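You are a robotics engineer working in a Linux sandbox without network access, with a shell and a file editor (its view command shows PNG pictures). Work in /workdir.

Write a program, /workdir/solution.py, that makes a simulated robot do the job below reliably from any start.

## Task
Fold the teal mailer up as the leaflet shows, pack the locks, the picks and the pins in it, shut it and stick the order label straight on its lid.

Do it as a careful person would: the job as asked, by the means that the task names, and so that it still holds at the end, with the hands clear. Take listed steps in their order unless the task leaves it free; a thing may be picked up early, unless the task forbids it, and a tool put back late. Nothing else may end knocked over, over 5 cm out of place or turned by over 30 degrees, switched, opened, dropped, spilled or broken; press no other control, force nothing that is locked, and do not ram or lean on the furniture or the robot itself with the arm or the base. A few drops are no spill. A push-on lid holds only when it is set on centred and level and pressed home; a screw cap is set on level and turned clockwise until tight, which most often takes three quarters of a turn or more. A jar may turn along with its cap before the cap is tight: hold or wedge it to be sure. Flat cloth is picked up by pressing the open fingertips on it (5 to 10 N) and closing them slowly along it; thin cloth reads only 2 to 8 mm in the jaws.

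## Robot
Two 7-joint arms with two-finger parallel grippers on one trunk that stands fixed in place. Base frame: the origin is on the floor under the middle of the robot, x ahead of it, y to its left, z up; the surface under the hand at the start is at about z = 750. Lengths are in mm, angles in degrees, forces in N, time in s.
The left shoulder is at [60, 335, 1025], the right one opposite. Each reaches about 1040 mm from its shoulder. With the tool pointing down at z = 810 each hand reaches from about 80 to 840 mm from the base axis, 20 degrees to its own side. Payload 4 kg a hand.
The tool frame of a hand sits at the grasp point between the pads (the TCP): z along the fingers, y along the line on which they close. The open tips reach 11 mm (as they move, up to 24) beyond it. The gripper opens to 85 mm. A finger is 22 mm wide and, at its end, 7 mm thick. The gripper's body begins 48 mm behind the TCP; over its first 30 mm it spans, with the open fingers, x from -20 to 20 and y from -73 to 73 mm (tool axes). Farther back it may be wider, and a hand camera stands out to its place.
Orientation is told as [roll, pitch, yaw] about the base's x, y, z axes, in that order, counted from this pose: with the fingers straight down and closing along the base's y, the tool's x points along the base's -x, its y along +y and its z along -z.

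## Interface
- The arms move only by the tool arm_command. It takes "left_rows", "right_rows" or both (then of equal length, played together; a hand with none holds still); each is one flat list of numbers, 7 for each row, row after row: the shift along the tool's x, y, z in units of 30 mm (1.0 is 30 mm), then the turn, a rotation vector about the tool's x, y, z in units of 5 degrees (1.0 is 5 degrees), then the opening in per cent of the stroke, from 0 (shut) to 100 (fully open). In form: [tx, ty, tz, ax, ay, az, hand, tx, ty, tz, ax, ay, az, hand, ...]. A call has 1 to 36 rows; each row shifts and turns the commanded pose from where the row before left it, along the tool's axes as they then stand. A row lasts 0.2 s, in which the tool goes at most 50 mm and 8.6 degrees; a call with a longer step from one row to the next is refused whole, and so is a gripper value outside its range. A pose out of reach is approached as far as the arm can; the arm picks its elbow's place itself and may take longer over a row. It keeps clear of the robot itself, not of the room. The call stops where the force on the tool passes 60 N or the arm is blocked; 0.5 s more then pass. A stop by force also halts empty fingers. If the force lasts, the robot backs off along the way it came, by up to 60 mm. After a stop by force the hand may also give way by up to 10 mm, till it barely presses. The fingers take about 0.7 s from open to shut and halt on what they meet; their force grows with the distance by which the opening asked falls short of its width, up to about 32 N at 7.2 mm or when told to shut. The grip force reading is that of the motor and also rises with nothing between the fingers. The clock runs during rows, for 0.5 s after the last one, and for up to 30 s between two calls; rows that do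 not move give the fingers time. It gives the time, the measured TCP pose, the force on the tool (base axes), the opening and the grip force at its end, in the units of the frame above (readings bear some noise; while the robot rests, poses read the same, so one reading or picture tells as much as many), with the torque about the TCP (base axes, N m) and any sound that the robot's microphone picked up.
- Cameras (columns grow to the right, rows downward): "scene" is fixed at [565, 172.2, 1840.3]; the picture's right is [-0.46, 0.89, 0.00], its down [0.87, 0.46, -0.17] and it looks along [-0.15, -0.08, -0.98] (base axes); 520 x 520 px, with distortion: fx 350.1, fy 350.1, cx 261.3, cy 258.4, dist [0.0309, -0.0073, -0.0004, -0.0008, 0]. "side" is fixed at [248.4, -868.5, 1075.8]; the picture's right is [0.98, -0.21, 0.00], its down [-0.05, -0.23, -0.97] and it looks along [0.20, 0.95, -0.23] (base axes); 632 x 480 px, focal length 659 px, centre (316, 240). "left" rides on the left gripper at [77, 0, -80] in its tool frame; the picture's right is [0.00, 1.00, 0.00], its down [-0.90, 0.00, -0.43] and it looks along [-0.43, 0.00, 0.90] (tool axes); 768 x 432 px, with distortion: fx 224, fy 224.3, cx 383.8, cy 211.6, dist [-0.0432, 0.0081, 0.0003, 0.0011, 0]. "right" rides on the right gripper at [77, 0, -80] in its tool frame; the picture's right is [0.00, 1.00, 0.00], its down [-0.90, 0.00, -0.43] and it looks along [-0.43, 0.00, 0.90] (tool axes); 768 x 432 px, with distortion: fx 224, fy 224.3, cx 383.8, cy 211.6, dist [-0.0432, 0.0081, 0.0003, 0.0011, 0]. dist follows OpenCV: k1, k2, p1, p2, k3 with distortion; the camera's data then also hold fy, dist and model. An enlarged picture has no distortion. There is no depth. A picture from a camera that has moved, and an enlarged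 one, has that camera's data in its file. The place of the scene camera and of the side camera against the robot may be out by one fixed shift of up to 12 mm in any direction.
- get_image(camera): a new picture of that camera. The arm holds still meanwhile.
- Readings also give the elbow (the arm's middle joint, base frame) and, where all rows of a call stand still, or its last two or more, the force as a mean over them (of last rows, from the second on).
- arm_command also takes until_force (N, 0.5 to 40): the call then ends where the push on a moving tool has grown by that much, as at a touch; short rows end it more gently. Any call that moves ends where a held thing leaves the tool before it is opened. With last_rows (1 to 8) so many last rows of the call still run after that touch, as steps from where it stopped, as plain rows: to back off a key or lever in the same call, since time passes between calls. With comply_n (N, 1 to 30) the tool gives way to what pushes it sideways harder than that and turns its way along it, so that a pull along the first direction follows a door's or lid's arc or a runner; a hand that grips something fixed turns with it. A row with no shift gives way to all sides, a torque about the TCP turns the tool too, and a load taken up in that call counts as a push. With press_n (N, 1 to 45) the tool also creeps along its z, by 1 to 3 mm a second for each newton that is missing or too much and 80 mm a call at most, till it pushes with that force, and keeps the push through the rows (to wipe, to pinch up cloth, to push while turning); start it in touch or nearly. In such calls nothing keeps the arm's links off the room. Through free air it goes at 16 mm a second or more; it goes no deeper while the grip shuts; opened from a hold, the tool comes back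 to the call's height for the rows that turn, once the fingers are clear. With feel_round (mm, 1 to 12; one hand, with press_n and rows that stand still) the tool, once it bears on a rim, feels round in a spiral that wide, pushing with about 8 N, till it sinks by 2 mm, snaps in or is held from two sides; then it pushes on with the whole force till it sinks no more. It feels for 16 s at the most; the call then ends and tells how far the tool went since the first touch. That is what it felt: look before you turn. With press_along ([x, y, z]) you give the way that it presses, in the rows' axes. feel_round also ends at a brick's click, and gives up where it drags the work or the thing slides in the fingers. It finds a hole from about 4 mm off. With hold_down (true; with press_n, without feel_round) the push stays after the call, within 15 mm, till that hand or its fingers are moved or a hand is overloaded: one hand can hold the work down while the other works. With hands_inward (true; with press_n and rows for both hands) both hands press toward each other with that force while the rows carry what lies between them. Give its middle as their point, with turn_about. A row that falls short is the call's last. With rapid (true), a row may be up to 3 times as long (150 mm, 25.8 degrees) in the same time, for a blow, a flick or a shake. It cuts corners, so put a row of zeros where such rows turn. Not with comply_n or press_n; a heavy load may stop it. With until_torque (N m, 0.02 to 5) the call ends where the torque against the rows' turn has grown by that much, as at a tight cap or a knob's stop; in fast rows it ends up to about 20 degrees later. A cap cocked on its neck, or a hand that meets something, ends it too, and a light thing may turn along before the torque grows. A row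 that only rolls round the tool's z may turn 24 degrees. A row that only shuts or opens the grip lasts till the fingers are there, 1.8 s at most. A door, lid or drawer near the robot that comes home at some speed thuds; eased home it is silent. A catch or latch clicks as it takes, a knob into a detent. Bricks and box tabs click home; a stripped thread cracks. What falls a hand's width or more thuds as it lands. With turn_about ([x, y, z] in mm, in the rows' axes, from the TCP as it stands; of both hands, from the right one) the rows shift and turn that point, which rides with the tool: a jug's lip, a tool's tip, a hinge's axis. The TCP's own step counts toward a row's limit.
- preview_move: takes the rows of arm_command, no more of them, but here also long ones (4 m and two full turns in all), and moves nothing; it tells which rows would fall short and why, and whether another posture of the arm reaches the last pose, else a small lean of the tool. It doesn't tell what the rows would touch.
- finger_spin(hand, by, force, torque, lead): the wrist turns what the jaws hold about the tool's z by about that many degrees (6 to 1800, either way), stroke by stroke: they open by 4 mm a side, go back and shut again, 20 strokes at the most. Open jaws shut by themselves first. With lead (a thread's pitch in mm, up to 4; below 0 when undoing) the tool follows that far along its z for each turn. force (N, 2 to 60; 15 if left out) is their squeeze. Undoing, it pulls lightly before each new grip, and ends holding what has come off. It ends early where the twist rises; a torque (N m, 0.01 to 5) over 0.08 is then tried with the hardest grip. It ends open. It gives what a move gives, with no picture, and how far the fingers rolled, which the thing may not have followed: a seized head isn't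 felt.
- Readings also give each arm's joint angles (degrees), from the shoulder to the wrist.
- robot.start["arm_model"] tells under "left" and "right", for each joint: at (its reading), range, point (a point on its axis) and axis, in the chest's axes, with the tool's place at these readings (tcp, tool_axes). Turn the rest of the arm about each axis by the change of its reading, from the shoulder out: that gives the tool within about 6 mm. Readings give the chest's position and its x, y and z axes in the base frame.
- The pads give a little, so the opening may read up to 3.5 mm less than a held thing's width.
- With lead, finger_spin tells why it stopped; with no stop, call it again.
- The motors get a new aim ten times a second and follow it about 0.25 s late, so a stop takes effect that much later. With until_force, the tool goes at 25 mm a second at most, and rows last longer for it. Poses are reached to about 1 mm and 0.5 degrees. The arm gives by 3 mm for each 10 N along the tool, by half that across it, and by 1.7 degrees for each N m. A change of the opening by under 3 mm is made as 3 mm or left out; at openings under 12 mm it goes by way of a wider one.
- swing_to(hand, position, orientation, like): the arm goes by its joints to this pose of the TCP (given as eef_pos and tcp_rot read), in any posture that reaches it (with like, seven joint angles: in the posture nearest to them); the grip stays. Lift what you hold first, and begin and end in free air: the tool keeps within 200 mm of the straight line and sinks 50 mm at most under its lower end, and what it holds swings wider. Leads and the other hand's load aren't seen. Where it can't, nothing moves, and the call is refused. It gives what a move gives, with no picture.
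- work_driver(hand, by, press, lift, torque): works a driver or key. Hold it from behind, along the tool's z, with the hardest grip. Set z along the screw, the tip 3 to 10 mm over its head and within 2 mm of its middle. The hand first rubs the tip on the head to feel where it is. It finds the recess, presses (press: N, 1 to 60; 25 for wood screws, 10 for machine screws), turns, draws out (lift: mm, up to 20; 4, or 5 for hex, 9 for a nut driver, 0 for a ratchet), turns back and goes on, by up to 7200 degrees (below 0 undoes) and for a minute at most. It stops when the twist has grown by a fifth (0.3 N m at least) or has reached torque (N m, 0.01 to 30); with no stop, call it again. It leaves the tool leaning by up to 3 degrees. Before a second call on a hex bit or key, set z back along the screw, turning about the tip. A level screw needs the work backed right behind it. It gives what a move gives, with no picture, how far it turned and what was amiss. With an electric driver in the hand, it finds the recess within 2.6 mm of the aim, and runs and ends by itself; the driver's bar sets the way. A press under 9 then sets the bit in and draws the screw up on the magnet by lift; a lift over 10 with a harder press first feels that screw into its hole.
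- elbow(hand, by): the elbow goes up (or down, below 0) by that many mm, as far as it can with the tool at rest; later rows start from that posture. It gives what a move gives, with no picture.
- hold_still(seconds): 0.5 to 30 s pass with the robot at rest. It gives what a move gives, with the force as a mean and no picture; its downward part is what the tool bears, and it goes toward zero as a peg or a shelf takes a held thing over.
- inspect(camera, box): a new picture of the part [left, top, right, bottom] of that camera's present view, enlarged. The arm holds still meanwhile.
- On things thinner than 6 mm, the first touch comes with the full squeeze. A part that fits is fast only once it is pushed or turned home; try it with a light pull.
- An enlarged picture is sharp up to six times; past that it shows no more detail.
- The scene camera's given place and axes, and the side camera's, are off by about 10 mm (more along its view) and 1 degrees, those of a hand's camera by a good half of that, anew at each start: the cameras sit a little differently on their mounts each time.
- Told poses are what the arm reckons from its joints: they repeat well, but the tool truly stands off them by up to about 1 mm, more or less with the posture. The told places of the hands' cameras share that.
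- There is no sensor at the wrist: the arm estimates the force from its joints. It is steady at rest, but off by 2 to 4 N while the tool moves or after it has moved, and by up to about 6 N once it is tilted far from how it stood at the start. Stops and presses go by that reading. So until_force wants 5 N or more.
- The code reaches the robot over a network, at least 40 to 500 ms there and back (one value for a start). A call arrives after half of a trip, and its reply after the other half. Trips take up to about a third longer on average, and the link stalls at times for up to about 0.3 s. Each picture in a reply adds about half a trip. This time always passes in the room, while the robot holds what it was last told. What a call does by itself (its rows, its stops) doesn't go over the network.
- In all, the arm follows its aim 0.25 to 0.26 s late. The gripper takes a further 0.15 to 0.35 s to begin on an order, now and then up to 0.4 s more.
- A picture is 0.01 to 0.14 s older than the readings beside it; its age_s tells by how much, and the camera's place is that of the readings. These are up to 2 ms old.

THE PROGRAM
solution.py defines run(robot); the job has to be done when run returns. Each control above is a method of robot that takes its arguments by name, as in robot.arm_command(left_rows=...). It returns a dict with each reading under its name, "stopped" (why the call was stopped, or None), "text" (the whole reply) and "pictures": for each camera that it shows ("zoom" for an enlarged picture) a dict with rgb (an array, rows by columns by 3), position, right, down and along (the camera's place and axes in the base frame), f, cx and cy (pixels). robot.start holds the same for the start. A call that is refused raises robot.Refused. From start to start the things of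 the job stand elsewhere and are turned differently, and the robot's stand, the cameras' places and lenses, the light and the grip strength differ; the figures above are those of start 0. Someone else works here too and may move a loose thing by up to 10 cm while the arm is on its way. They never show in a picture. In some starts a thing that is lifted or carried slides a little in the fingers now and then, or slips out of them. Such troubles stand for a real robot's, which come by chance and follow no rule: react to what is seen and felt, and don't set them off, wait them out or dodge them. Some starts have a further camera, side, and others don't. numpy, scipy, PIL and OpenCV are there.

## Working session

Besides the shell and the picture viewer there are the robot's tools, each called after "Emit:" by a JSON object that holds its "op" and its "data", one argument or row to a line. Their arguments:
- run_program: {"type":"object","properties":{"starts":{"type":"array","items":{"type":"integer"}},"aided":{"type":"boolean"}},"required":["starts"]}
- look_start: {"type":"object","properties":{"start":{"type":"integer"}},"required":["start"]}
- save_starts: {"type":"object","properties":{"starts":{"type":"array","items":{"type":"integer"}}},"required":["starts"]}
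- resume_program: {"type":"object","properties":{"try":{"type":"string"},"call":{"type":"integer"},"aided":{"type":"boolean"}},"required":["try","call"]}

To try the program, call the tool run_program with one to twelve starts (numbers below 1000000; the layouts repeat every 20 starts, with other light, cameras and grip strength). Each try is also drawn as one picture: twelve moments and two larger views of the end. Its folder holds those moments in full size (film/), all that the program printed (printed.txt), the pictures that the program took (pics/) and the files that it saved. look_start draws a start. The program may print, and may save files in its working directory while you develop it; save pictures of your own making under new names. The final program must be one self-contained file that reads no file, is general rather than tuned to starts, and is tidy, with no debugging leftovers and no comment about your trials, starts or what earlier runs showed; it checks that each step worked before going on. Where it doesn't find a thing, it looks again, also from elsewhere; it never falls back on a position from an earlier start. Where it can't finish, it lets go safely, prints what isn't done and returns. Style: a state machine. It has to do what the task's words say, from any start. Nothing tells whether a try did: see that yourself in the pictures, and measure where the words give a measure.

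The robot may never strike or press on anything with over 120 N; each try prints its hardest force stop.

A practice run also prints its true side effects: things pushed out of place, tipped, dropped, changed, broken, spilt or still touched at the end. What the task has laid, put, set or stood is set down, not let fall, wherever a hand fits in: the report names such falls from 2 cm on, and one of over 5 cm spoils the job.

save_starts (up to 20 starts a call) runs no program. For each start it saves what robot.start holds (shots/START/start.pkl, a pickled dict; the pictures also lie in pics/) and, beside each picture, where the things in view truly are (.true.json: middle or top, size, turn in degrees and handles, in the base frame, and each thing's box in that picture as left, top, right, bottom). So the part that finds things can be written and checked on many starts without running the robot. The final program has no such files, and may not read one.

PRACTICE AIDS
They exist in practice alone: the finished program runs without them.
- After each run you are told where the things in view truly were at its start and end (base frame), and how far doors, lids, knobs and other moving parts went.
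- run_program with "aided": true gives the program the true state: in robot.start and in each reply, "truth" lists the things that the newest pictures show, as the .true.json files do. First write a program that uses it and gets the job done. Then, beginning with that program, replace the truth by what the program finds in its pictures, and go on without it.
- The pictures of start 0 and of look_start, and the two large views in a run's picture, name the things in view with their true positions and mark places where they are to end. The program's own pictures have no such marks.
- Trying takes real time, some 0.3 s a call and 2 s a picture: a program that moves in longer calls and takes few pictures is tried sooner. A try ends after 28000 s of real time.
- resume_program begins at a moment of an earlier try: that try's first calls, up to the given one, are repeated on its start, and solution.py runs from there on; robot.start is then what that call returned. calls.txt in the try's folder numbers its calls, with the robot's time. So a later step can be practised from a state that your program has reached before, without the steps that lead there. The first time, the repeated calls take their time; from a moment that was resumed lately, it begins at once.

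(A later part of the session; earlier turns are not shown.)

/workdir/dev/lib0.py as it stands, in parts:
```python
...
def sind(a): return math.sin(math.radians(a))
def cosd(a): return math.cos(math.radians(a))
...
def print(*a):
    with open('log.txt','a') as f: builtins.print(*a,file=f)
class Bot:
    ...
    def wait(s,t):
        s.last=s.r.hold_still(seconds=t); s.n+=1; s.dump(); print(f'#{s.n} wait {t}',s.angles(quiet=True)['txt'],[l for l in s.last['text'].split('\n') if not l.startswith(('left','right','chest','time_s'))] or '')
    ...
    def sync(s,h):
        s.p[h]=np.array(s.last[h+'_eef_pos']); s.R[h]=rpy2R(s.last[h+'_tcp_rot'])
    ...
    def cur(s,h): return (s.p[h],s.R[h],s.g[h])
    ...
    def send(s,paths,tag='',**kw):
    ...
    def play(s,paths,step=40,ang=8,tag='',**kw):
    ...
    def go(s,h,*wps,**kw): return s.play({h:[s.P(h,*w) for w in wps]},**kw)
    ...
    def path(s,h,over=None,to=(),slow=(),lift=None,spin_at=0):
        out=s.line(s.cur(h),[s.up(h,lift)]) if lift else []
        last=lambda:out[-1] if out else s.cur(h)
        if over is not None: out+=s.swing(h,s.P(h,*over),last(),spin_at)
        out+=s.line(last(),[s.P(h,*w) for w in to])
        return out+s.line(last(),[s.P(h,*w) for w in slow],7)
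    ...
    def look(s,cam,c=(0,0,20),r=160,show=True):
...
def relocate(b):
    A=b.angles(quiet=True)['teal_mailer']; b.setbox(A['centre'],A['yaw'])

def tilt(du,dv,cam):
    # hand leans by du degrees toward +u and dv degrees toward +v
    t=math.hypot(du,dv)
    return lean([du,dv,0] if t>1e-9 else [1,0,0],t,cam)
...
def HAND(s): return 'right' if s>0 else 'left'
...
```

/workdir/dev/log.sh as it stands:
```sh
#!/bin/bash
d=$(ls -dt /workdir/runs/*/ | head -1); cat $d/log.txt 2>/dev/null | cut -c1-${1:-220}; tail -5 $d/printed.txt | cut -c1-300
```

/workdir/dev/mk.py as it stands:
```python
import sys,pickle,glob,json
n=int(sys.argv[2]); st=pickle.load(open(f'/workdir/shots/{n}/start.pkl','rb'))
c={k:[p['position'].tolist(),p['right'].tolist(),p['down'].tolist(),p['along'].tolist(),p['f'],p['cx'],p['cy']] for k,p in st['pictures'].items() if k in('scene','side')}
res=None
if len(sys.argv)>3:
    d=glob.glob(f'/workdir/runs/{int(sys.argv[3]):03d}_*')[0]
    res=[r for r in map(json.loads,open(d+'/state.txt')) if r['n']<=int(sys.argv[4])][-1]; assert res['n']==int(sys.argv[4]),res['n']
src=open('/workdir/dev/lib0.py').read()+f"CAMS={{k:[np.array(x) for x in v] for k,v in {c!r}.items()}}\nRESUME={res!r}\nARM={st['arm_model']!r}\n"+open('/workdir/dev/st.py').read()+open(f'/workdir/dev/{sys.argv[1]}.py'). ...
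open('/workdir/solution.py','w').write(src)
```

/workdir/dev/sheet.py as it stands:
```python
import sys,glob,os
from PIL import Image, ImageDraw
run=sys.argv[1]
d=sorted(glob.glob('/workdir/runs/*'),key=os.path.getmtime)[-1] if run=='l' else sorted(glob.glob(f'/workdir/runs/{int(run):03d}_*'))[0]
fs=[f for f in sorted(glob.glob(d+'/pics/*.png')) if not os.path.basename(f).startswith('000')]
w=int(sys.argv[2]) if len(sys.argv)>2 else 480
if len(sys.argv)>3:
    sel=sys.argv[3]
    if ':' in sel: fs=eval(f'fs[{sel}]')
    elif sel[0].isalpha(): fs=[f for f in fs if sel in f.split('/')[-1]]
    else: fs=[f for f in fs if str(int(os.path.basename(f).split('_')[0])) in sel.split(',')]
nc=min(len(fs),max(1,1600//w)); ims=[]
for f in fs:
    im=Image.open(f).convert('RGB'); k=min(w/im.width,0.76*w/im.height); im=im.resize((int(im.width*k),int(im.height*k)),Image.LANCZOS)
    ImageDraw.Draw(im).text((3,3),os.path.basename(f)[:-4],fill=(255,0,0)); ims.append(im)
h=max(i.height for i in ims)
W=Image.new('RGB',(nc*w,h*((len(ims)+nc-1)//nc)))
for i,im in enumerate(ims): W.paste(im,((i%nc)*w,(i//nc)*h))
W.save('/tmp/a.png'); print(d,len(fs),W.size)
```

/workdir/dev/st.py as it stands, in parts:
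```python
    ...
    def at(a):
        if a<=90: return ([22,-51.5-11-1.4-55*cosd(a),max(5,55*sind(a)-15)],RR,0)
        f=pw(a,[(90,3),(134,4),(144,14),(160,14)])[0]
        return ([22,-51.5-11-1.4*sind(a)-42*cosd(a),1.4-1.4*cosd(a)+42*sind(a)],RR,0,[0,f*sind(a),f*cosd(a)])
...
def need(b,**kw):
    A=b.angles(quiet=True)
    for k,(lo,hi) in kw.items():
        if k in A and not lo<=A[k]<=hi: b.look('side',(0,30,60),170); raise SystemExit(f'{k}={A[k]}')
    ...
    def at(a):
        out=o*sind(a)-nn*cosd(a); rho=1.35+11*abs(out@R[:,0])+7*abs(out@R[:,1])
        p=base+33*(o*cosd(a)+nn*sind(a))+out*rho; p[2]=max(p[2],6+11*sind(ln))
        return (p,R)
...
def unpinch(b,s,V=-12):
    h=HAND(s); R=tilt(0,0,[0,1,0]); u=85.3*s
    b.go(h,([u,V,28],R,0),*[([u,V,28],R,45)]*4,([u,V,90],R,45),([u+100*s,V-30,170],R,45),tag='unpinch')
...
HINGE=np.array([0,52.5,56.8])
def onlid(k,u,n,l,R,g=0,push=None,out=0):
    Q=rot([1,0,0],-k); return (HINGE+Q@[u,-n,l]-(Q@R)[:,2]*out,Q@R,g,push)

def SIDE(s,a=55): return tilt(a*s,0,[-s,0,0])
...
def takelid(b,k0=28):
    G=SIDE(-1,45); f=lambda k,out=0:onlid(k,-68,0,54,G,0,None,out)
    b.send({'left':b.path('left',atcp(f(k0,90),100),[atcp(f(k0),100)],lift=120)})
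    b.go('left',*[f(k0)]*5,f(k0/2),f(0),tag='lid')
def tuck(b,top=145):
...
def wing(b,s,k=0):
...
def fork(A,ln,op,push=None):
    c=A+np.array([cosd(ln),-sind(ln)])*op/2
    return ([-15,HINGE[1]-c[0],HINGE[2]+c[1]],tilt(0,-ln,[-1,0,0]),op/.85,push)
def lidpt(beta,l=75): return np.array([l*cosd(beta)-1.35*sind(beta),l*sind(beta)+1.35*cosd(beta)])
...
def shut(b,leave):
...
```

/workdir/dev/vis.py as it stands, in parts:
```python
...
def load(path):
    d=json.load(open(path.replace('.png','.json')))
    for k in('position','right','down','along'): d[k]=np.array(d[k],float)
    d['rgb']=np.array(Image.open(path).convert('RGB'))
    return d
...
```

```bash
cd /workdir; sed -n '/^def wing/,$p' runs/042_start0/solution.py | cut -c1-260; cut -c1-170 runs/042_start0/log.txt | tail -32; head -3 runs/042_start0/calls.txt | cut -c1-200
```

```text
def wing(b,s,k=0):
    h=HAND(s); R=SIDE(s)
    at=lambda n,d,op:onlid(k,s*(77.5+d+6),n-op/2,46+max(d,0)*.3,R,op/.85)
    if s>0: b.send({h:b.path(h,at(-30,90,0),[at(-25,28,0)])})
    else:
        G=SIDE(-1,45); f=lambda out:onlid(0,-68,0,54,G,0,None,out)
        b.go(h,*[atcp(f(0),30)]*3,atcp(f(75),30),at(-30,70,0),at(-30,70,0),at(-25,28,0))
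    b.go(h,*[at(n,d,0) for n,d in ((-9,28),(5,26),(17,18),(27,6),(33,-6),(33,-18))],step=12,tag='push')
    b.go(h,at(33,-6,0),at(30,30,0),*[at(32,30,48)]*3,step=20,tag='back')
    b.go(h,*[at(*k) for k in ((32,12,48),(30,0,46),(26,-14,42),(17,-24,32),(10,-30,22))],step=10,tag='die')
    b.go(h,*[onlid(k,s*53,1.3,46,R) if s>0 else at(13,-30,15)]*4,tag='pinch')
def unwing(b,s,k=0):
    h=HAND(s); R=SIDE(s); at=lambda n,d,op:onlid(k,s*(77.5+d+6),n-op/2,46+max(d,0)*.5,R,op/.85)
    b.go(h,at(12,-30,20),at(12,-30,20),at(18,-15,28),at(22,0,32),at(22,20,32),at(22,70,32),at(0,130,32),step=15,tag='off')
def vee(beta,front,l=58,push=None):
    back=l*cosd(beta)-1.35*sind(beta); op=front-back
    return ([-20,HINGE[1]-(front+back)/2,HINGE[2]+l*sind(beta)+1.35*cosd(beta)],tilt(0,0,[-1,0,0]),op/.85,push)

def shut(b):
    R=SIDE(1)
    b.go('right',*[onlid(k,53,1.3,46,R) for k in (-10,-20,-28)],tag='lean')
    t,Q,g,_=vee(62,104); t=np.array(t)+[0,6,0]; g=100
    b.send({'left':b.path('left',(t+Z*90,Q,g),[(t,Q,g)],lift=200)})
    b.go('left',vee(62,106),vee(62,106)); 
    unwing(b,1,-28)
    b.go('left',vee(55,112),vee(45,118),vee(32,126),step=8)
    b.go('left',vee(32,110),vee(32,99),vee(32,92),vee(32,92),step=8)
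    b.go('left',vee(26,94),vee(17,98),step=4); b.look('side',(0,0,60),120)
    b.go('left',vee(14,128),vee(8,130),vee(0,130),step=6); b.look('side',(0,0,60),120)
    b.go('left',vee(0,130,push=[0,0,-15]),step=2)
    b.go('left',vee(0,130,push=[0,0,-30]),step=2); b.look('side',(0,0,60),120)
    t,Q,g,_=vee(0,130); b.go('left',(np.array(t)+Z*80,Q,g)); b.wait(3); b.look('side',(0,0,60),120)
def run(robot):
    b=Bot(robot)
    unpinch(b,1)
    pack(b,'picks',[333,484,767],-97,38,41,-18)
    pack(b,'locks',[470,456,767],-99,36,-5,0,5)
    pack(b,'pins',[401,470,767],-106,32,-45,21,11)
    b.look('left')
    takelid(b); need(b,lid=(-8,8))
    tuck(b); need(b,tuck_flap=(60,110))
    wing(b,1); need(b,Rlid_wing=(140,190))
    wing(b,-1); b.wait(2)
    unwing(b,-1); shut(b)
#144 off r[214 16 162] F(-1 -3 -0) | Rlid_wing=103 box(-1,-1,1) 1deg lid=23
#145  l[-20 -35 89] F(3 3 3) | box(-1,-5,1) 2deg lid=51
#146  l[-20 -18 91] F(0 1 8) op50.8 | box(-1,-10,1) 1deg lid=41 tuck_flap=116
#147  l[-20 -24 82] d7 F(0 -4 18) op48.1 | back=90 box(-1,-10,2) 1deg lid=56
#148    lid=57
#149  l[-20 -40 62] d4 F(-2 3 12) op73.6 | Lback_ear=90 back=91 box(-1,-12,1) 2deg lid=80 tuck_flap=75
#151  l[-20 -39 57] d7 F(1 4 16) op75.6 | box(-1,-20,1) 1deg tuck_flap=76
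#152  l[-20 -38 55] d13 F(2 8 25) op77.2 | Lfront_ear=90 front=91 tuck_flap=79
#153    lid=81
time_s: 415.3
left_eef_pos: [336.3, 115.2, 871.1]
left_tcp_rot: [-0.4, 0.3, -90.0]
left_wrist_force: [-0.1, -0.8, 0.6]
left_wrist_torque: [0.25, 0.41, 0.1]
left_opening: 71.6
left_finger_force: 0.0
left_joint angles: [57.2, 21.3, 25.3, 119.4, -13.4, 42.5, -113.4]
left_elbow: [149.0, 201.8, 1416.0]
right_eef_pos: [390.0, -139.8, 924.2]
right_tcp_rot: [42.7, 46.3, -56.2]
right_wrist_force: [-2.7, 1.0, 0.0]
right_wrist_torque: [0.06, -0.01, -0.33]
right_opening: 31.7
right_finger_force: 0.0
right_joint angles: [-61.4, 60.8, -76.2, 140.2, 1.4, -0.4, 111.1]
right_elbow: [225.0, -655.0, 1235.9]
left joints allow a turn about the tool's z of: [360.0, -120.0]
chest position: [-0.0, -0.1, 1025.0]
chest axes: [[1.0, 0.0, 0.0001], [0.0, 1.0, 0.0], [-0.0001, 0.0, 1.0]]
stopped in row 3 (left hand): the held thing left the tool; the commanded pose is now the measured one
#154  l[-22 -45 105] d33 STOP stopped in row 3 (left hand): the held thing left the tool; the commanded pose is now the measured o | Lfront_ear=89 box(-3,-28,1) -0deg lid
#155 wait 3  
1 0.2 s inspect
2 3.6 s arm_command
3 6.7 s arm_command
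```

```bash
cd /workdir; python3 - <<'E'
import pickle,numpy as np
L=pickle.load(open('dev/layouts.pkl','rb'))
for n in range(20):
    t=L[n]; g=lambda k:t[k] if k in t else None
    m=g('teal mailer'); l=g('order label'); b=g('goods board')
    print(n,'mailer',m['centre'][:2],m['yaw'],'label',l and l['centre'][:2],l and l['yaw'],'board',b and b['centre'][:2],b and b['yaw'])
E
```

```text
0 mailer [387.0, 94.0] -90.0 label [396.0, -253.0] -89.0 board [401.0, 470.0] -102.0
1 mailer [371.0, -108.0] -66.0 label [390.0, -450.0] -90.0 board [358.0, 256.0] 173.0
2 mailer [320.0, -35.0] -117.0 label [341.0, -412.0] -90.0 board [338.0, 287.0] -10.0
3 mailer [449.0, -4.0] -95.0 label [440.0, -350.0] -90.0 board None None
4 mailer [489.0, 36.0] -99.0 label [478.0, -306.0] -90.0 board [525.0, 383.0] -15.0
5 mailer [511.0, 155.0] -107.0 label [490.0, -258.0] -91.0 board [554.0, 479.0] 83.0
6 mailer [439.0, -98.0] -61.0 label [414.0, -401.0] -90.0 board None None
7 mailer [357.0, -20.0] -117.0 label [353.0, -414.0] -90.0 board [354.0, 327.0] 155.0
8 mailer [350.0, 48.0] -76.0 label [383.0, -260.0] -90.0 board None None
9 mailer [397.0, 93.0] -92.0 label [371.0, -253.0] -90.0 board [372.0, 434.0] 4.0
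10 mailer [399.0, 42.0] -103.0 label [446.0, -309.0] -89.0 board [449.0, 408.0] 8.0
11 mailer [550.0, -30.0] -69.0 label [508.0, -357.0] -91.0 board [542.0, 365.0] -134.0
12 mailer [515.0, 42.0] -109.0 label [541.0, -304.0] -90.0 board [541.0, 374.0] -58.0
13 mailer [528.0, 44.0] -114.0 label [540.0, -350.0] -90.0 board None None
14 mailer [404.0, 34.0] -76.0 label [439.0, -307.0] -91.0 board [451.0, 355.0] -98.0
15 mailer [507.0, 7.0] -74.0 label [544.0, -310.0] -91.0 board [549.0, 432.0] 39.0
16 mailer [431.0, -147.0] -55.0 label [442.0, -449.0] -90.0 board [457.0, 193.0] 105.0
17 mailer [344.0, -61.0] -79.0 label [341.0, -410.0] -89.0 board [357.0, 305.0] 173.0
18 mailer [354.0, -87.0] -83.0 label [403.0, -459.0] -90.0 board [416.0, 222.0] -91.0
19 mailer [444.0, 104.0] -87.0 label [414.0, -251.0] -90.0 board [403.0, 434.0] 175.0
```

```bash
cd /workdir; python3 - <<'E'
s=open('dev/st.py').read()
s=s.replace("def wing(b,s,k=0):\n","def wing(b,s,k=0,keep=False):\n",1)
s=s.replace("""tag='die')
    b.wait(2.5)
    b.go(h,at(18,-26,24),at(22,-15,32),at(24,0,38),at(24,20,40),at(24,70,40),at(0,130,40),step=15,tag='off')
def steady""","""tag='die')
    off=lambda:b.go(h,at(14,-30,18),at(14,-30,18),at(18,-26,24),at(22,-15,32),at(24,0,38),at(24,20,40),at(24,70,40),at(0,130,40),step=15,tag='off')
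    if keep:
        b.go(h,*[onlid(k,s*53,1.3,46,R)]*4,tag='pinch'); return off
    b.wait(2.5); off()
def steady""",1)
open('dev/st.py','w').write(s)
E
cat > dev/e7.py <<'E'
def run(robot):
    b=Bot(robot)
    unpinch(b,1)
    takelid(b); need(b,lid=(-8,8))
    tuck(b); need(b,tuck_flap=(60,110))
    off=wing(b,1,keep=True); need(b,Rlid_wing=(140,190))
    wing(b,-1); need(b,Llid_wing=(75,110))
    off()
    leave=steady(b)
    shut(b,leave)
E
python3 dev/mk.py e7 0 37 107
```

```text
(no output)
```

Emit:
{"op": "resume_program", "data": {
  "try": "037_start0",
  "call": 107,
  "aided": true
}}

```text
start 0: the program crashed; ended at 387 s after 34 calls; force stops 1, the hardest at 68 N; side effects: order box lid is still touched; order box flap is still touched; order box front is still touched; picture: runs/048_start0/film.png
truly, at the start (base frame, mm): teal mailer middle [387.0, 94.0, 751.0], turned -90.0 degrees; locks middle [470.0, 456.0, 767.0], turned -99.0 degrees; teal mailer inside top [391.0, 94.0, 753.0], turned -90.0 degrees; picks middle [333.0, 484.0, 767.0], turned -97.0 degrees; pins middle [401.0, 470.0, 767.0], turned -106.0 degrees; order label middle [396.0, -253.0, 825.0], turned -89.0 degrees; goods board middle [401.0, 470.0, 754.0], turned -102.0 degrees; teal mailer right outer wall middle [387.0, -22.0, 751.0], turned to -0.0 degrees (shut 90.0, open 0.0); parcel middle [592.0, 620.0, 785.0], turned -90.0 degrees; teal mailer right front ear middle [310.0, -13.0, 751.0], turned to -0.0 degrees (shut 90.0, open 0.0); teal mailer right wall top middle [387.0, -53.0, 751.0], turned to -0.0 degrees (shut 90.0, open 0.0); teal mailer front wall middle [308.0, 94.0, 751.0], turned to 0.0 degrees (shut 90.0, open 0.0);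 teal mailer right back ear middle [465.0, -13.0, 751.0], turned to 0.0 degrees (shut 90.0, open 0.0); teal mailer back wall middle [466.0, 94.0, 751.0], turned to -0.0 degrees (shut 90.0, open 0.0); teal mailer right inner wall middle [387.0, -83.0, 751.0], turned to -0.0 degrees (shut 90.0, open 0.0); label cassette middle [620.0, 420.0, 774.0], turned -90.0 degrees
truly, at the end (base frame, mm): teal mailer middle [313.0, 93.0, 762.0], turned -90.0 degrees; locks middle [470.0, 456.0, 767.0], turned -99.0 degrees; teal mailer inside top [317.0, 93.0, 763.0], turned -90.0 degrees; picks middle [333.0, 484.0, 767.0], turned -97.0 degrees; pins middle [401.0, 470.0, 767.0], turned -106.0 degrees; order label middle [396.0, -253.0, 825.0], turned -89.0 degrees; teal mailer lid middle [346.0, 93.0, 845.0], turned to 49.3 degrees (shut 90.0, open 0.0); teal mailer tuck flap middle [298.0, 93.0, 870.0], turned to 92.1 degrees (shut 90.0, open 0.0); teal mailer left lid wing middle [330.0, 170.0, 834.0], turned to 89.1 degrees (shut 90.0, open 0.0); teal mailer front wall middle [269.0, 93.0, 799.0], turned to 91.2 degrees (shut 90.0, open 0.0); teal mailer left wall top middle [324.0, 178.0, 816.0], turned to 88.7 degrees (shut 90.0, open 0.0); teal mailer back wall middle [370.0, 93.0, 778.0], turned to 89.0 degrees (shut 90.0, open 0.0); teal mailer left inner wall middle [319.0, 174.0, 790.0], turned to 90.6 degrees (shut 90.0, open 0.0); teal mailer left outer wall middle [319.0, 181.0, 789.0], turned to 89.5 degrees (shut 90.0, open 0.0); teal mailer right lid wing middle [330.0, 20.0, 834.0], turned to 103.3 degrees (shut 90.0, open 0.0); teal mailer left back ear middle [347.0, 178.0, 782.0], turned to 89.4 degrees (shut 90.0, open 0.0)
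truly, parts that move: teal mailer right outer wall turns from 90 (shut) to 0 (open) degrees: -0 at the start, -0 to 90 on the way, 89.8 at the end; teal mailer right front ear turns from 90 (shut) to 0 (open) degrees: -0 at the start, -0 to 89.5 on the way, 89.5 at the end; teal mailer right wall top turns from 90 (shut) to 0 (open) degrees: -0 at the start, -0 to 89.4 on the way, 86.9 at the end; teal mailer front wall turns from 90 (shut) to 0 (open) degrees: 0 at the start, 0 to 91.2 on the way, 91.2 at the end; teal mailer right back ear turns from 90 (shut) to 0 (open) degrees: 0 at the start, 0 to 89.5 on the way, 89.5 at the end; teal mailer back wall turns from 90 (shut) to 0 (open) degrees: -0 at the start, -0 to 91.3 on the way, 89 at the end; teal mailer right inner wall turns from 90 (shut) to 0 (open) degrees: -0 at the start, -0 to 92.5 on the way, 92.4 at the end; teal mailer left wall top turns from 90 (shut) to 0 (open) degrees: 91.9 at the start, 88.7 to 91.9 on the way, 88.7 at the end
off path
```

```bash
cd /workdir; dev/log.sh 170 | tail -36; python3 dev/sheet.py l 520
```

```text
#129 off l[-213 73 141] op41.2 | Llid_wing=89 box(-2,3,2) -1deg
#130 off r[213 73 142] | Rlid_wing=104 box(-6,-1,1) -4deg
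#131  r[85 -23 39] | lid=-15
#132 steady r[85 -22 38] op9.5 | Rback_ear=90 Rfront_ear=90 Rinner=92 box(-0,-6,2) -0deg front=90 lid=-16
#133  l[-15 45 128] | 
#134 65 l[-15 -20 124] | Rlid_wing=103 box(-0,-7,2) -0deg lid=18
#135 leave r[195 -64 149] F(-1 -3 1) | Rwall_top=87 box(-0,-25,1) 1deg lid=3
#136 35 l[-15 -51 100] | box(1,-54,1) 1deg lid=8
#137 tuck l[-15 -21 97] F(-1 4 6) op55.6 | box(-0,-74,1) -0deg lid=-5 tuck_flap=100
#139 in l[-14 -30 80] d6 F(0 -2 23) op61.6 | back=86 box(1,-72,15) -0deg tilt 16 front=91 lid=44 tuck_flap=96
#140    box(1,-72,15) -0deg tilt 15 tuck_flap=95
   TEXT ['stops so far: 1, the hardest at 68 N']
#141 0 l[-14 -51 69] d24 F(1 1 12) op66.4 STOP stopped in row 12 (left hand): the force on the tool passed its limit at 68 N (the readings are from | Linner=91 Lwall_top=
time_s: 387.2
left_eef_pos: [322.0, 107.6, 834.7]
left_tcp_rot: [27.2, -0.8, -89.9]
left_wrist_force: [1.3, -1.4, 11.5]
left_wrist_torque: [0.48, -0.33, 0.0]
left_opening: 66.4
left_finger_force: 6.7
left_joint angles: [97.9, 29.0, 49.9, 142.5, -12.0, 0.9, -133.5]
left_elbow: [39.1, 121.9, 1389.9]
right_eef_pos: [303.1, -101.5, 918.4]
right_tcp_rot: [0.1, 34.9, -180.0]
right_wrist_force: [-3.5, 1.9, 0.7]
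right_wrist_torque: [-0.12, -0.23, -0.2]
right_opening: 34.4
right_finger_force: 0.0
right_joint angles: [36.9, 14.5, -43.0, 137.2, -112.6, -48.7, 47.2]
right_elbow: [145.1, -275.0, 1433.0]
left joints allow a turn about the tool's z of: [360.0, -110.0]
chest position: [-0.2, 0.0, 1025.0]
chest axes: [[1.0, 0.0, 0.0002], [0.0, 1.0, -0.0001], [-0.0002, 0.0001, 1.0]]
stops so far: 1, the hardest at 68 N
stopped in row 12 (left hand): the force on the tool passed its limit at 68 N (the readings are from after the stop); the commanded pose is now the measured one
off path
/workdir/runs/048_start0 3 (1560, 394)
```

```bash
cd /workdir; cat >> dev/st.py <<'E'

def presswall(b,s=1,F=18,v=-10):
    h=HAND(s); R=tilt(30*s,0,[-s,0,0]); t=np.array([s*(86+11*cosd(30)),v,58+11*sind(30)])
    R=tilt(30*s,0,[0,1,0]); t=np.array([s*(85.5-7*cosd(30)),v,58+7*sind(30)])
    b.send({h:b.path(h,(t+[40*s,0,60],R),[(t+[0,0,8],R)],[(t,R,0,[0,0,-F])],lift=130)},tag='presswall')
    return lambda:b.go(h,(t+[0,0,10],R),(t+[70*s,0,80],R))
E
python3 - <<'E'
s=open('/workdir/dev/st.py').read()
s=s.replace("R=tilt(30*s,0,[0,1,0]); t=np.array([s*(85.5-7*cosd(30)),v,58+7*sind(30)])","R=tilt(30*s,0,[0,1,0]); t=np.array([s*(87-7*cosd(30)),v,58+7*sind(30)])")
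open('/workdir/dev/st.py','w').write(s)
E
cat > dev/e7.py <<'E'
def run(robot):
    b=Bot(robot); relocate(b)
    R=tilt(30,0,[0,1,0]); t=np.array([88+3,-10,58+3.5]); h='right'
    b.send({h:b.path(h,(t+[40,0,60],R),[(t+[0,0,8],R)],[(t,R,0,[0,0,-18])],lift=130)},tag='presswall'); b.look('side',(60,0,60),100)
    shut(b,lambda:0)
    b.go(h,(t+[0,0,10],R),(t+[70,0,80],R)); b.wait(3)
E
python3 dev/mk.py e7 0 48 130
```

```text
(no output)
```

Emit:
{"op": "resume_program", "data": {
  "try": "048_start0",
  "call": 130,
  "aided": true
}}

```text
start 0: the program crashed; ended at 380 s after 12 calls; force stops 1, the hardest at 62 N; side effects: order box is still touched; order box flap is still touched; picture: runs/049_start0/film.png
truly, at the start (base frame, mm): teal mailer middle [387.0, 94.0, 751.0], turned -90.0 degrees; locks middle [470.0, 456.0, 767.0], turned -99.0 degrees; teal mailer inside top [391.0, 94.0, 753.0], turned -90.0 degrees; picks middle [333.0, 484.0, 767.0], turned -97.0 degrees; pins middle [401.0, 470.0, 767.0], turned -106.0 degrees; order label middle [396.0, -253.0, 825.0], turned -89.0 degrees; goods board middle [401.0, 470.0, 754.0], turned -102.0 degrees; teal mailer right outer wall middle [387.0, -22.0, 751.0], turned to -0.0 degrees (shut 90.0, open 0.0); parcel middle [592.0, 620.0, 785.0], turned -90.0 degrees; teal mailer right front ear middle [310.0, -13.0, 751.0], turned to -0.0 degrees (shut 90.0, open 0.0); teal mailer right wall top middle [387.0, -53.0, 751.0], turned to -0.0 degrees (shut 90.0, open 0.0); teal mailer front wall middle [308.0, 94.0, 751.0], turned to 0.0 degrees (shut 90.0, open 0.0); teal mailer right back ear middle [465.0, -13.0, 751.0], turned to 0.0 degrees (shut 90.0, open 0.0);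 teal mailer back wall middle [466.0, 94.0, 751.0], turned to -0.0 degrees (shut 90.0, open 0.0); teal mailer right inner wall middle [387.0, -83.0, 751.0], turned to -0.0 degrees (shut 90.0, open 0.0); label cassette middle [620.0, 420.0, 774.0], turned -90.0 degrees
truly, at the end (base frame, mm): teal mailer middle [163.0, 113.0, 738.0], turned -90.0 degrees; locks middle [470.0, 456.0, 767.0], turned -99.0 degrees; teal mailer inside top [167.0, 113.0, 736.0], turned -90.0 degrees; picks middle [333.0, 484.0, 767.0], turned -97.0 degrees; pins middle [401.0, 470.0, 767.0], turned -106.0 degrees; order label middle [396.0, -253.0, 825.0], turned -89.0 degrees; teal mailer tuck flap middle [304.0, 113.0, 820.0], turned to 77.5 degrees (shut 90.0, open 0.0); teal mailer lid middle [277.0, 113.0, 766.0], turned to 0.5 degrees (shut 90.0, open 0.0); teal mailer left lid wing middle [265.0, 190.0, 782.0], turned to 89.1 degrees (shut 90.0, open 0.0); teal mailer right lid wing middle [265.0, 40.0, 782.0], turned to 103.2 degrees (shut 90.0, open 0.0); teal mailer back wall middle [218.0, 113.0, 717.0], turned to 89.1 degrees (shut 90.0, open 0.0); teal mailer left wall top middle [205.0, 198.0, 774.0], turned to 85.7 degrees (shut 90.0, open 0.0); teal mailer right wall top middle [205.0, 27.0, 774.0], turned to 85.7 degrees (shut 90.0, open 0.0); teal mailer left back ear middle [202.0, 198.0, 733.0], turned to 89.4 degrees (shut 90.0, open 0.0); teal mailer left inner wall middle [185.0, 194.0, 757.0], turned to 93.5 degrees (shut 90.0, open 0.0); teal mailer right back ear middle [202.0, 28.0, 733.0], turned to 89.4 degrees (shut 90.0, open 0.0)
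truly, parts that move: teal mailer right outer wall turns from 90 (shut) to 0 (open) degrees: -0 at the start, -0 to 89.5 on the way, 89.5 at the end; teal mailer right front ear turns from 90 (shut) to 0 (open) degrees: -0 at the start, -0 to 89.4 on the way, 89.4 at the end; teal mailer right wall top turns from 90 (shut) to 0 (open) degrees: -0 at the start, -0 to 89.4 on the way, 85.7 at the end; teal mailer front wall turns from 90 (shut) to 0 (open) degrees: 0 at the start, 0 to 90.5 on the way, 90.5 at the end; teal mailer right back ear turns from 90 (shut) to 0 (open) degrees: 0 at the start, 0 to 89.4 on the way, 89.4 at the end; teal mailer back wall turns from 90 (shut) to 0 (open) degrees: -0 at the start, -0 to 91.3 on the way, 89.1 at the end; teal mailer right inner wall turns from 90 (shut) to 0 (open) degrees: -0 at the start, -0 to 91.2 on the way, 91.2 at the end; teal mailer left wall top turns from 90 (shut) to 0 (open) degrees: 91.9 at the start, 85.7 to 91.9 on the way, 85.7 at the end
off path
```

```bash
cd /workdir; dev/log.sh 170 | grep -v '^left\|^right\|^chest' | tail -36; python3 dev/sheet.py l 520
```

```text
#131 presswall r[92 -12 52] | Rfront_ear=89 Rinner=91 back=91 box(-2,-0,1) 0deg front=89 lid=-16 tuck_flap=80
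#133  l[-15 45 128] F(3 0 4) | 
#134 65 l[-15 -21 125] | Rlid_wing=103 box(-2,-48,2) 0deg lid=-12
#135 35 l[-14 -50 102] F(-1 1 5) | box(-2,-66,1) 0deg lid=-1 tuck_flap=85
#136 tuck l[-15 -22 97] F(-0 1 6) op52.0 | box(-3,-98,2) 0deg lid=-19 tuck_flap=102
#137    box(-3,-99,2) 0deg
   TEXT ['left hand out of reach, approached as far as the arm can: row 6 (row 6: joint 4 at its end (1 is at the shoulder); short by 3.0 mm and 1.0 degrees)']
#138 in l[-14 -23 95] d23 3deg F(-3 2 19) op53.3 STOP stopped in row 6 (left hand): the held thing left the tool; the commanded pose is now the measured o | box(-3,-98,7)
#140 0 l[-14 -44 62] d19 3deg F(-9 11 52) op66.1 | Lback_ear=90 Linner=91 Lwall_top=88 back=83 box(-3,-151,41) 2deg tilt 52 lid=37 tuck_flap=117
#141    Linner=92
   TEXT ['stops so far: 1, the hardest at 62 N']
#142  l[-13 -44 61] d24 4deg STOP stopped in row 4 (left hand): the force on the tool passed its limit at 62 N (the readings are from  | Lback_ear=89 Linner=94 Lwall_top=
time_s: 380.0
stops so far: 1, the hardest at 62 N
stopped in row 4 (left hand): the force on the tool passed its limit at 62 N (the readings are from after the stop); the commanded pose is now the measured one
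off path
/workdir/runs/049_start0 4 (1560, 788)
```

```bash
cd /workdir; cat >> dev/st.py <<'E'

def vee2(beta,th,d=24,l=60):
    A=lidpt(beta,l); a=beta-th; Bp=np.array([100*cosd(beta)+d*cosd(a)-1.35*sind(a),100*sind(beta)+d*sind(a)+1.35*cosd(a)])
    return fork(A,math.degrees(math.atan2(A[1]-Bp[1],Bp[0]-A[0])),np.linalg.norm(Bp-A))
def shut2(b,k=-36):
    R=SIDE(1); l=60
    b.go('right',onlid(0,53,1.3,46,R,0,[0,0,-8]),*[onlid(a,53,1.3,46,R,0,[0,0,-8]) for a in np.linspace(0,k,5)[1:]],tag='lean')
    A=lidpt(90+k,l)
    b.send({'left':b.path('left',fork(A+[-8,90],0,85),[fork(A+[-8,10],0,85)],[fork(A,0,85)],lift=200)},tag='fork')
    at=lambda n,d,op:onlid(k,77.5+d+6,n-op/2,46+max(d,0)*.5,R,op/.85)
    b.go('right',onlid(k,53,1.3,46,R),at(14,-30,18),at(14,-30,18),at(18,-26,24),at(22,-15,32),at(24,0,38),at(24,20,40),at(24,70,40),onlid(0,215,0,80,R,40),step=15,tag='off')
    b.go('left',*[fork(lidpt(k,l),0,85) for k in (45,35)],step=10,tag='35')
    b.go('left',fork(lidpt(35,l),0,70),vee2(35,80),vee2(35,97),vee2(35,114),vee2(35,114),step=5,tag='tuck')
    b.go('left',vee2(28,114),vee2(19,112),step=5,tag='in'); b.look('side',(0,0,60),120)
    b.go('left',fork(lidpt(17,l),12,52),fork(lidpt(17,l),10,64),fork(lidpt(14,l),8,80),fork(lidpt(7,l),5,80),fork(lidpt(2,l),5,80),step=6,tag='0'); b.look('side',(0,0,60),120)
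    b.go('left',fork(lidpt(0,l),5,80,[0,0,-15]),step=2)
    b.go('left',fork(lidpt(0,l)+[0,80],5,80)); b.wait(3); b.look('side',(0,0,60),120)
    V=tilt(0,0,[-1,0,0])
    b.go('left',([0,-35,130],V,0),([0,-35,130],V,0),([0,-35,130],V,0),([0,-35,60],V,0),step=15)
    b.go('left',([0,-35,58],V,0,[0,0,-15]),step=2)
    b.go('left',([0,-35,58],V,0,[0,0,-35]),step=2); b.wait(5); b.look('side',(0,0,60),120)
    b.go('left',([0,-35,130],V,0)); b.wait(5); b.look('side',(0,0,60),120)
E
cat > dev/e7.py <<'E'
def run(robot):
    b=Bot(robot)
    shut2(b)
E
python3 dev/mk.py e7 0 48 129
```

```text
(no output)
```

Emit:
{"op": "resume_program", "data": {
  "try": "048_start0",
  "call": 129,
  "aided": true
}}

```text
start 0: the program crashed; ended at 363 s after 3 calls; force stops 0; side effects: order box lid is still touched; picture: runs/050_start0/film.png
truly, at the start (base frame, mm): teal mailer middle [387.0, 94.0, 751.0], turned -90.0 degrees; locks middle [470.0, 456.0, 767.0], turned -99.0 degrees; teal mailer inside top [391.0, 94.0, 753.0], turned -90.0 degrees; picks middle [333.0, 484.0, 767.0], turned -97.0 degrees; pins middle [401.0, 470.0, 767.0], turned -106.0 degrees; order label middle [396.0, -253.0, 825.0], turned -89.0 degrees; goods board middle [401.0, 470.0, 754.0], turned -102.0 degrees; teal mailer right outer wall middle [387.0, -22.0, 751.0], turned to -0.0 degrees (shut 90.0, open 0.0); parcel middle [592.0, 620.0, 785.0], turned -90.0 degrees; teal mailer right front ear middle [310.0, -13.0, 751.0], turned to -0.0 degrees (shut 90.0, open 0.0); teal mailer right wall top middle [387.0, -53.0, 751.0], turned to -0.0 degrees (shut 90.0, open 0.0); teal mailer front wall middle [308.0, 94.0, 751.0], turned to 0.0 degrees (shut 90.0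, open 0.0); teal mailer right back ear middle [465.0, -13.0, 751.0], turned to 0.0 degrees (shut 90.0, open 0.0); teal mailer back wall middle [466.0, 94.0, 751.0], turned to -0.0 degrees (shut 90.0, open 0.0); teal mailer right inner wall middle [387.0, -83.0, 751.0], turned to -0.0 degrees (shut 90.0, open 0.0); label cassette middle [620.0, 420.0, 774.0], turned -90.0 degrees
truly, at the end (base frame, mm): teal mailer middle [382.0, 95.0, 751.0], turned -91.0 degrees; locks middle [470.0, 456.0, 767.0], turned -99.0 degrees; teal mailer inside top [386.0, 95.0, 753.0], turned -91.0 degrees; picks middle [333.0, 484.0, 767.0], turned -97.0 degrees; pins middle [401.0, 470.0, 767.0], turned -106.0 degrees; order label middle [396.0, -253.0, 825.0], turned -89.0 degrees; teal mailer tuck flap middle [354.0, 95.0, 879.0], turned to 80.1 degrees (shut 90.0, open 0.0); teal mailer lid middle [404.0, 94.0, 848.0], turned to 32.8 degrees (shut 90.0, open 0.0); teal mailer right lid wing middle [387.0, 22.0, 837.0], turned to 103.4 degrees (shut 90.0, open 0.0); teal mailer right wall top middle [381.0, 9.0, 807.0], turned to 88.1 degrees (shut 90.0, open 0.0); teal mailer left lid wing middle [388.0, 172.0, 837.0], turned to 89.3 degrees (shut 90.0, open 0.0); teal mailer right outer wall middle [381.0, 6.0, 779.0], turned to 89.5 degrees (shut 90.0, open 0.0); teal mailer right inner wall middle [381.0, 13.0, 780.0], turned to 91.2 degrees (shut 90.0, open 0.0); teal mailer right back ear middle [409.0, 9.0, 777.0], turned to 89.4 degrees (shut 90.0, open 0.0); teal mailer front wall middle [330.0, 95.0, 779.0], turned to 89.5 degrees (shut 90.0, open 0.0); teal mailer left wall top middle [383.0, 180.0, 806.0], turned to 91.9 degrees (shut 90.0, open 0.0)
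truly, parts that move: teal mailer right outer wall turns from 90 (shut) to 0 (open) degrees: -0 at the start, -0 to 89.5 on the way, 89.5 at the end; teal mailer right front ear turns from 90 (shut) to 0 (open) degrees: -0 at the start, -0 to 89.4 on the way, 89.4 at the end; teal mailer right wall top turns from 90 (shut) to 0 (open) degrees: -0 at the start, -0 to 89.4 on the way, 88.1 at the end; teal mailer front wall turns from 90 (shut) to 0 (open) degrees: 0 at the start, 0 to 89.5 on the way, 89.5 at the end; teal mailer right back ear turns from 90 (shut) to 0 (open) degrees: 0 at the start, 0 to 89.4 on the way, 89.4 at the end; teal mailer back wall turns from 90 (shut) to 0 (open) degrees: -0 at the start, -0 to 91.2 on the way, 91.2 at the end; teal mailer right inner wall turns from 90 (shut) to 0 (open) degrees: -0 at the start, -0 to 91.2 on the way, 91.2 at the end; teal mailer left wall top turns from 90 (shut) to 0 (open) degrees: 91.9 at the start, 91.9 to 91.9 on the way, 91.9 at the end
off path
```

```bash
cd /workdir; dev/log.sh 170 | grep -v '^left\|^right\|^chest' | tail -36; python3 dev/sheet.py l 520
```

```text
#130 lean r[52 25 93] d5 F(-1 -2 8) op6.8 | Rback_ear=89 Rfront_ear=89 Rinner=91 Rlid_wing=172 Router=90 Rwall_top=88 back=91 box(-1,6,1) -2deg front=90 lid=35 tuck_flap=
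#131 fork l[-15 -23 106] F(1 3 5) | Llid_wing=89 box(-1,5,2) -2deg lid=36
   TEXT ['right hand out of reach, approached as far as the arm can: row 9 (row 9: joint 4 at its end (1 is at the shoulder); short by 15.0 mm and 0.0 degrees)']
#132 off r[101 19 99] d125 36deg op41.2 | Lwall_top=92 Rlid_wing=103 box(-2,1,1) -1deg lid=33
time_s: 362.7
off pathTraceback (most recent call last):
  File "/workdir/dev/sheet.py", line 16, in <module>
    h=max(i.height for i in ims)
ValueError: max() iterable argument is empty
```

```bash
cd /workdir; python3 - <<'E'
s=open('dev/st.py').read()
s=s.replace("""onlid(0,215,0,80,R,40),step=15,tag='off')
""","""onlid(0,215,0,80,R,40),step=15,tag='off')
def shut3(b,l=60):
""")
open('dev/st.py','w').write(s)
E
cat > dev/e7.py <<'E'
def run(robot):
    b=Bot(robot); b.sync('right'); p,R,g=b.cur('right')
    b.play({'right':[(p+[15,-40,25],R,g),(p+[50,-90,60],R,g)]})
    shut3(b)
E
python3 dev/mk.py e7 0 50 132
```

```text
(no output)
```

Emit:
{"op": "resume_program", "data": {
  "try": "050_start0",
  "call": 132,
  "aided": true
}}

```text
start 0: the program crashed; ended at 379 s after 9 calls; force stops 0; side effects: none; picture: runs/051_start0/film.png
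truly, at the start (base frame, mm): teal mailer middle [387.0, 94.0, 751.0], turned -90.0 degrees; locks middle [470.0, 456.0, 767.0], turned -99.0 degrees; teal mailer inside top [391.0, 94.0, 753.0], turned -90.0 degrees; picks middle [333.0, 484.0, 767.0], turned -97.0 degrees; pins middle [401.0, 470.0, 767.0], turned -106.0 degrees; order label middle [396.0, -253.0, 825.0], turned -89.0 degrees; goods board middle [401.0, 470.0, 754.0], turned -102.0 degrees; teal mailer right outer wall middle [387.0, -22.0, 751.0], turned to -0.0 degrees (shut 90.0, open 0.0); parcel middle [592.0, 620.0, 785.0], turned -90.0 degrees; teal mailer right front ear middle [310.0, -13.0, 751.0], turned to -0.0 degrees (shut 90.0, open 0.0); teal mailer right wall top middle [387.0, -53.0, 751.0], turned to -0.0 degrees (shut 90.0, open 0.0); teal mailer front wall middle [308.0, 94.0, 751.0], turned to 0.0 degrees (shut 90.0, open 0.0); teal mailer right back ear middle [465.0, -13.0, 751.0], turned to 0.0 degrees (shut 90.0, open 0.0); teal mailer back wall middle [466.0, 94.0, 751.0], turned to -0.0 degrees (shut 90.0, open 0.0); teal mailer right inner wall middle [387.0, -83.0, 751.0], turned to -0.0 degrees (shut 90.0, open 0.0); label cassette middle [620.0, 420.0, 774.0], turned -90.0 degrees
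truly, at the end (base frame, mm): teal mailer middle [331.0, 97.0, 751.0], turned -89.0 degrees; locks middle [470.0, 456.0, 767.0], turned -99.0 degrees; teal mailer inside top [335.0, 97.0, 753.0], turned -89.0 degrees; picks middle [333.0, 484.0, 767.0], turned -97.0 degrees; pins middle [401.0, 470.0, 767.0], turned -106.0 degrees; order label middle [396.0, -253.0, 825.0], turned -89.0 degrees; teal mailer tuck flap middle [341.0, 97.0, 904.0], turned to 80.3 degrees (shut 90.0, open 0.0); teal mailer lid middle [374.0, 97.0, 856.0], turned to 11.7 degrees (shut 90.0, open 0.0); teal mailer left lid wing middle [354.0, 174.0, 852.0], turned to 89.2 degrees (shut 90.0, open 0.0); teal mailer right lid wing middle [356.0, 25.0, 852.0], turned to 103.3 degrees (shut 90.0, open 0.0); teal mailer left wall top middle [331.0, 182.0, 806.0], turned to 91.9 degrees (shut 90.0, open 0.0); teal mailer back wall middle [383.0, 97.0, 779.0], turned to 89.3 degrees (shut 90.0, open 0.0); teal mailer front wall middle [280.0, 96.0, 779.0], turned to 89.1 degrees (shut 90.0, open 0.0); teal mailer right wall top middle [332.0, 12.0, 807.0], turned to 88.1 degrees (shut 90.0, open 0.0); teal mailer left inner wall middle [331.0, 178.0, 780.0], turned to 87.4 degrees (shut 90.0, open 0.0); teal mailer left outer wall middle [331.0, 185.0, 779.0], turned to 89.5 degrees (shut 90.0, open 0.0)
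truly, parts that move: teal mailer right outer wall turns from 90 (shut) to 0 (open) degrees: -0 at the start, -0 to 89.5 on the way, 89.5 at the end; teal mailer right front ear turns from 90 (shut) to 0 (open) degrees: -0 at the start, -0 to 89.4 on the way, 89.4 at the end; teal mailer right wall top turns from 90 (shut) to 0 (open) degrees: -0 at the start, -0 to 88.1 on the way, 88.1 at the end; teal mailer front wall turns from 90 (shut) to 0 (open) degrees: 0 at the start, 0 to 89.5 on the way, 89.1 at the end; teal mailer right back ear turns from 90 (shut) to 0 (open) degrees: 0 at the start, 0 to 0 on the way, 0 at the end; teal mailer back wall turns from 90 (shut) to 0 (open) degrees: -0 at the start, -0 to 91.4 on the way, 89.3 at the end; teal mailer right inner wall turns from 90 (shut) to 0 (open) degrees: -0 at the start, -0 to 91.2 on the way, 91.2 at the end; teal mailer right lid wing turns from 90 (shut) to 0 (open) degrees: 172 at the start, 103.3 to 172 on the way, 103.3 at the end
off path
```

```bash
cd /workdir; dev/log.sh 170 | grep -v '^left\|^right\|^chest' | tail -36; python3 dev/sheet.py l 520
```

```text
#133  r[190 68 159] | Linner=87 Llid_wing=89 Louter=90 Lwall_top=92 Rlid_wing=103 Rwall_top=88 back=91 box(-2,-8,1) -0deg front=90 lid=25 tuck_flap=80
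#134 35 l[-15 -38 92] F(1 -0 4) | box(-2,-19,1) -0deg lid=37
#135 tuck l[-15 -15 94] d3 F(1 -1 6) op50.4 | Lback_ear=89 box(-1,-39,2) -0deg lid=5 tuck_flap=116
#136 in l[-14 -17 84] d14 F(-5 3 29) op50.4 | box(-1,-38,9) -0deg tilt 9 lid=32
#138 0 l[-13 -37 75] d21 5deg F(-7 5 39) | back=87 box(-1,-41,12) 1deg tilt 11 front=88 lid=48 tuck_flap=93
#139    box(-0,-42,12) 1deg tilt 12 lid=49 tuck_flap=92
#140  l[-12 -41 66] d20 4deg F(-3 2 41) | back=84 box(-0,-43,7) 1deg tilt 6 lid=56 tuck_flap=83
#141  l[-15 -48 120] d15 STOP stopped in row 3 (left hand): the held thing left the tool; the commanded pose is now the measured o | back=89 box(-4,-50,1) 1deg front=89 l
time_s: 378.7
stopped in row 3 (left hand): the held thing left the tool; the commanded pose is now the measured one
off path
/workdir/runs/051_start0 2 (1040, 394)
```

```bash
cd /workdir; cat >> dev/st.py <<'E'

def presswall(b,s,F=30,v=-10,a=22):
    h=HAND(s); R=tilt(a*s,0,[s,0,0]); t=np.array([s*(89+3*cosd(a)),v,58-3*sind(a)])
    b.send({h:b.path(h,(t+[50*s,0,60],R),[(t+[0,0,10],R)],[(t,R,0,[0,0,-F])],lift=130)},tag='presswall')
    return lambda:b.go(h,(t+[0,0,10],R),(t+[70*s,0,80],R))
def fork(A,ln,op,push=None):
    c=A+np.array([cosd(ln),-sind(ln)])*op/2
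    return ([10,HINGE[1]-c[0],HINGE[2]+c[1]],tilt(0,-ln,[1,0,0]),op/.85,push)
def shut4(b,l=65):
    h='right'
    b.send({h:b.path(h,fork(np.array([-40,150]),0,85),[fork(np.array([-40,l]),0,85)],lift=210)})
    b.go(h,*[fork(lidpt(k,l),0,85) for k in (115,105,95,85,75,65,55,45,35)],step=10,tag='35')
    b.go(h,fork(lidpt(35,l),0,70),vee2(35,80,l=l),vee2(35,97,l=l),vee2(35,114,l=l),vee2(35,114,l=l),step=5,tag='tuck')
    b.go(h,vee2(28,114,l=l),vee2(19,112,l=l),step=5,tag='in'); b.look('side',(0,0,60),120)
    b.go(h,fork(lidpt(17,l),14,48),fork(lidpt(17,l),10,64),fork(lidpt(14,l),8,80),fork(lidpt(7,l),5,80),fork(lidpt(2,l),5,80),step=6,tag='0'); b.look('side',(0,0,60),120)
    b.go(h,fork(lidpt(0,l),5,80,[0,0,-12]),step=2)
    b.go(h,fork(lidpt(0,l)+[0,80],5,80)); b.wait(3); b.look('side',(0,0,60),120)
    V=tilt(0,0,[1,0,0])
    b.go(h,([10,-35,130],V,0),([10,-35,130],V,0),([10,-35,130],V,0),([10,-35,60],V,0),step=15)
    b.go(h,([10,-35,58],V,0,[0,0,-15]),step=2)
    b.go(h,([10,-35,58],V,0,[0,0,-35]),step=2); b.wait(5); b.look('side',(0,0,60),120)
    b.go(h,([10,-35,130],V,0)); b.wait(5); b.look('side',(0,0,60),120)
E
cat > dev/e7.py <<'E'
def run(robot):
    b=Bot(robot)
    leave=presswall(b,-1)
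    R=SIDE(1); at=lambda n,d,op:onlid(0,(77.5+d+6),n-op/2,46+max(d,0)*.3,R,op/.85)
    b.go('right',at(14,-30,18),at(14,-30,18),at(18,-26,24),at(22,-15,32),at(24,0,38),at(24,20,40),at(24,70,40),at(0,130,40),step=15,tag='off')
    shut4(b)
    leave()
E
python3 dev/mk.py e7 0 48 129
```

```text
(no output)
```

Emit:
{"op": "resume_program", "data": {
  "try": "048_start0",
  "call": 129,
  "aided": true
}}

```text
start 0: the program ran to its end; ended at 409 s after 22 calls; force stops 0; side effects: none; picture: runs/052_start0/film.png
truly, at the start (base frame, mm): teal mailer middle [387.0, 94.0, 751.0], turned -90.0 degrees; locks middle [470.0, 456.0, 767.0], turned -99.0 degrees; teal mailer inside top [391.0, 94.0, 753.0], turned -90.0 degrees; picks middle [333.0, 484.0, 767.0], turned -97.0 degrees; pins middle [401.0, 470.0, 767.0], turned -106.0 degrees; order label middle [396.0, -253.0, 825.0], turned -89.0 degrees; goods board middle [401.0, 470.0, 754.0], turned -102.0 degrees; teal mailer right outer wall middle [387.0, -22.0, 751.0], turned to -0.0 degrees (shut 90.0, open 0.0); parcel middle [592.0, 620.0, 785.0], turned -90.0 degrees; teal mailer right front ear middle [310.0, -13.0, 751.0], turned to -0.0 degrees (shut 90.0, open 0.0); teal mailer right wall top middle [387.0, -53.0, 751.0], turned to -0.0 degrees (shut 90.0, open 0.0); teal mailer front wall middle [308.0, 94.0, 751.0], turned to 0.0 degrees (shut 90.0, open 0.0); teal mailer right back ear middle [465.0, -13.0, 751.0], turned to 0.0 degrees (shut 90.0, open 0.0); teal mailer back wall middle [466.0, 94.0, 751.0], turned to -0.0 degrees (shut 90.0, open 0.0); teal mailer right inner wall middle [387.0, -83.0, 751.0], turned to -0.0 degrees (shut 90.0, open 0.0);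 label cassette middle [620.0, 420.0, 774.0], turned -90.0 degrees
truly, at the end (base frame, mm): teal mailer middle [384.0, 94.0, 751.0], turned -92.0 degrees; locks middle [470.0, 456.0, 767.0], turned -99.0 degrees; picks middle [333.0, 484.0, 767.0], turned -97.0 degrees; pins middle [401.0, 470.0, 767.0], turned -106.0 degrees; order label middle [396.0, -253.0, 825.0], turned -89.0 degrees; teal mailer lid middle [384.0, 94.0, 804.0], turned to 91.2 degrees (shut 90.0, open 0.0); teal mailer front wall middle [332.0, 96.0, 779.0], turned to 89.2 degrees (shut 90.0, open 0.0); teal mailer right wall top middle [381.0, 9.0, 807.0], turned to 88.1 degrees (shut 90.0, open 0.0); teal mailer tuck flap middle [335.0, 96.0, 778.0], turned to 88.4 degrees (shut 90.0, open 0.0); teal mailer left wall top middle [386.0, 180.0, 806.0], turned to 91.9 degrees (shut 90.0, open 0.0); teal mailer right lid wing middle [382.0, 22.0, 785.0], turned to 103.3 degrees (shut 90.0, open 0.0); teal mailer right inner wall middle [381.0, 13.0, 780.0], turned to 91.2 degrees (shut 90.0, open 0.0); teal mailer right outer wall middle [381.0, 6.0, 779.0], turned to 89.5 degrees (shut 90.0, open 0.0); teal mailer left outer wall middle [386.0, 183.0, 779.0], turned to 89.5 degrees (shut 90.0, open 0.0); teal mailer back wall middle [435.0, 93.0, 779.0], turned to 91.2 degrees (shut 90.0, open 0.0); teal mailer left lid wing middle [387.0, 172.0, 785.0], turned to 89.3 degrees (shut 90.0, open 0.0)
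truly, parts that move: teal mailer right outer wall turns from 90 (shut) to 0 (open) degrees: -0 at the start, -0 to 89.5 on the way, 89.5 at the end; teal mailer right front ear turns from 90 (shut) to 0 (open) degrees: -0 at the start, -0 to -0 on the way, -0 at the end; teal mailer right wall top turns from 90 (shut) to 0 (open) degrees: -0 at the start, -0 to 88.1 on the way, 88.1 at the end; teal mailer front wall turns from 90 (shut) to 0 (open) degrees: 0 at the start, 0 to 89.5 on the way, 89.2 at the end; teal mailer right back ear turns from 90 (shut) to 0 (open) degrees: 0 at the start, 0 to 0 on the way, 0 at the end; teal mailer back wall turns from 90 (shut) to 0 (open) degrees: -0 at the start, -0 to 91.2 on the way, 91.2 at the end; teal mailer right inner wall turns from 90 (shut) to 0 (open) degrees: -0 at the start, -0 to 91.2 on the way, 91.2 at the end; teal mailer right lid wing turns from 90 (shut) to 0 (open) degrees: 172 at the start, 103.3 to 172 on the way, 103.3 at the end
```

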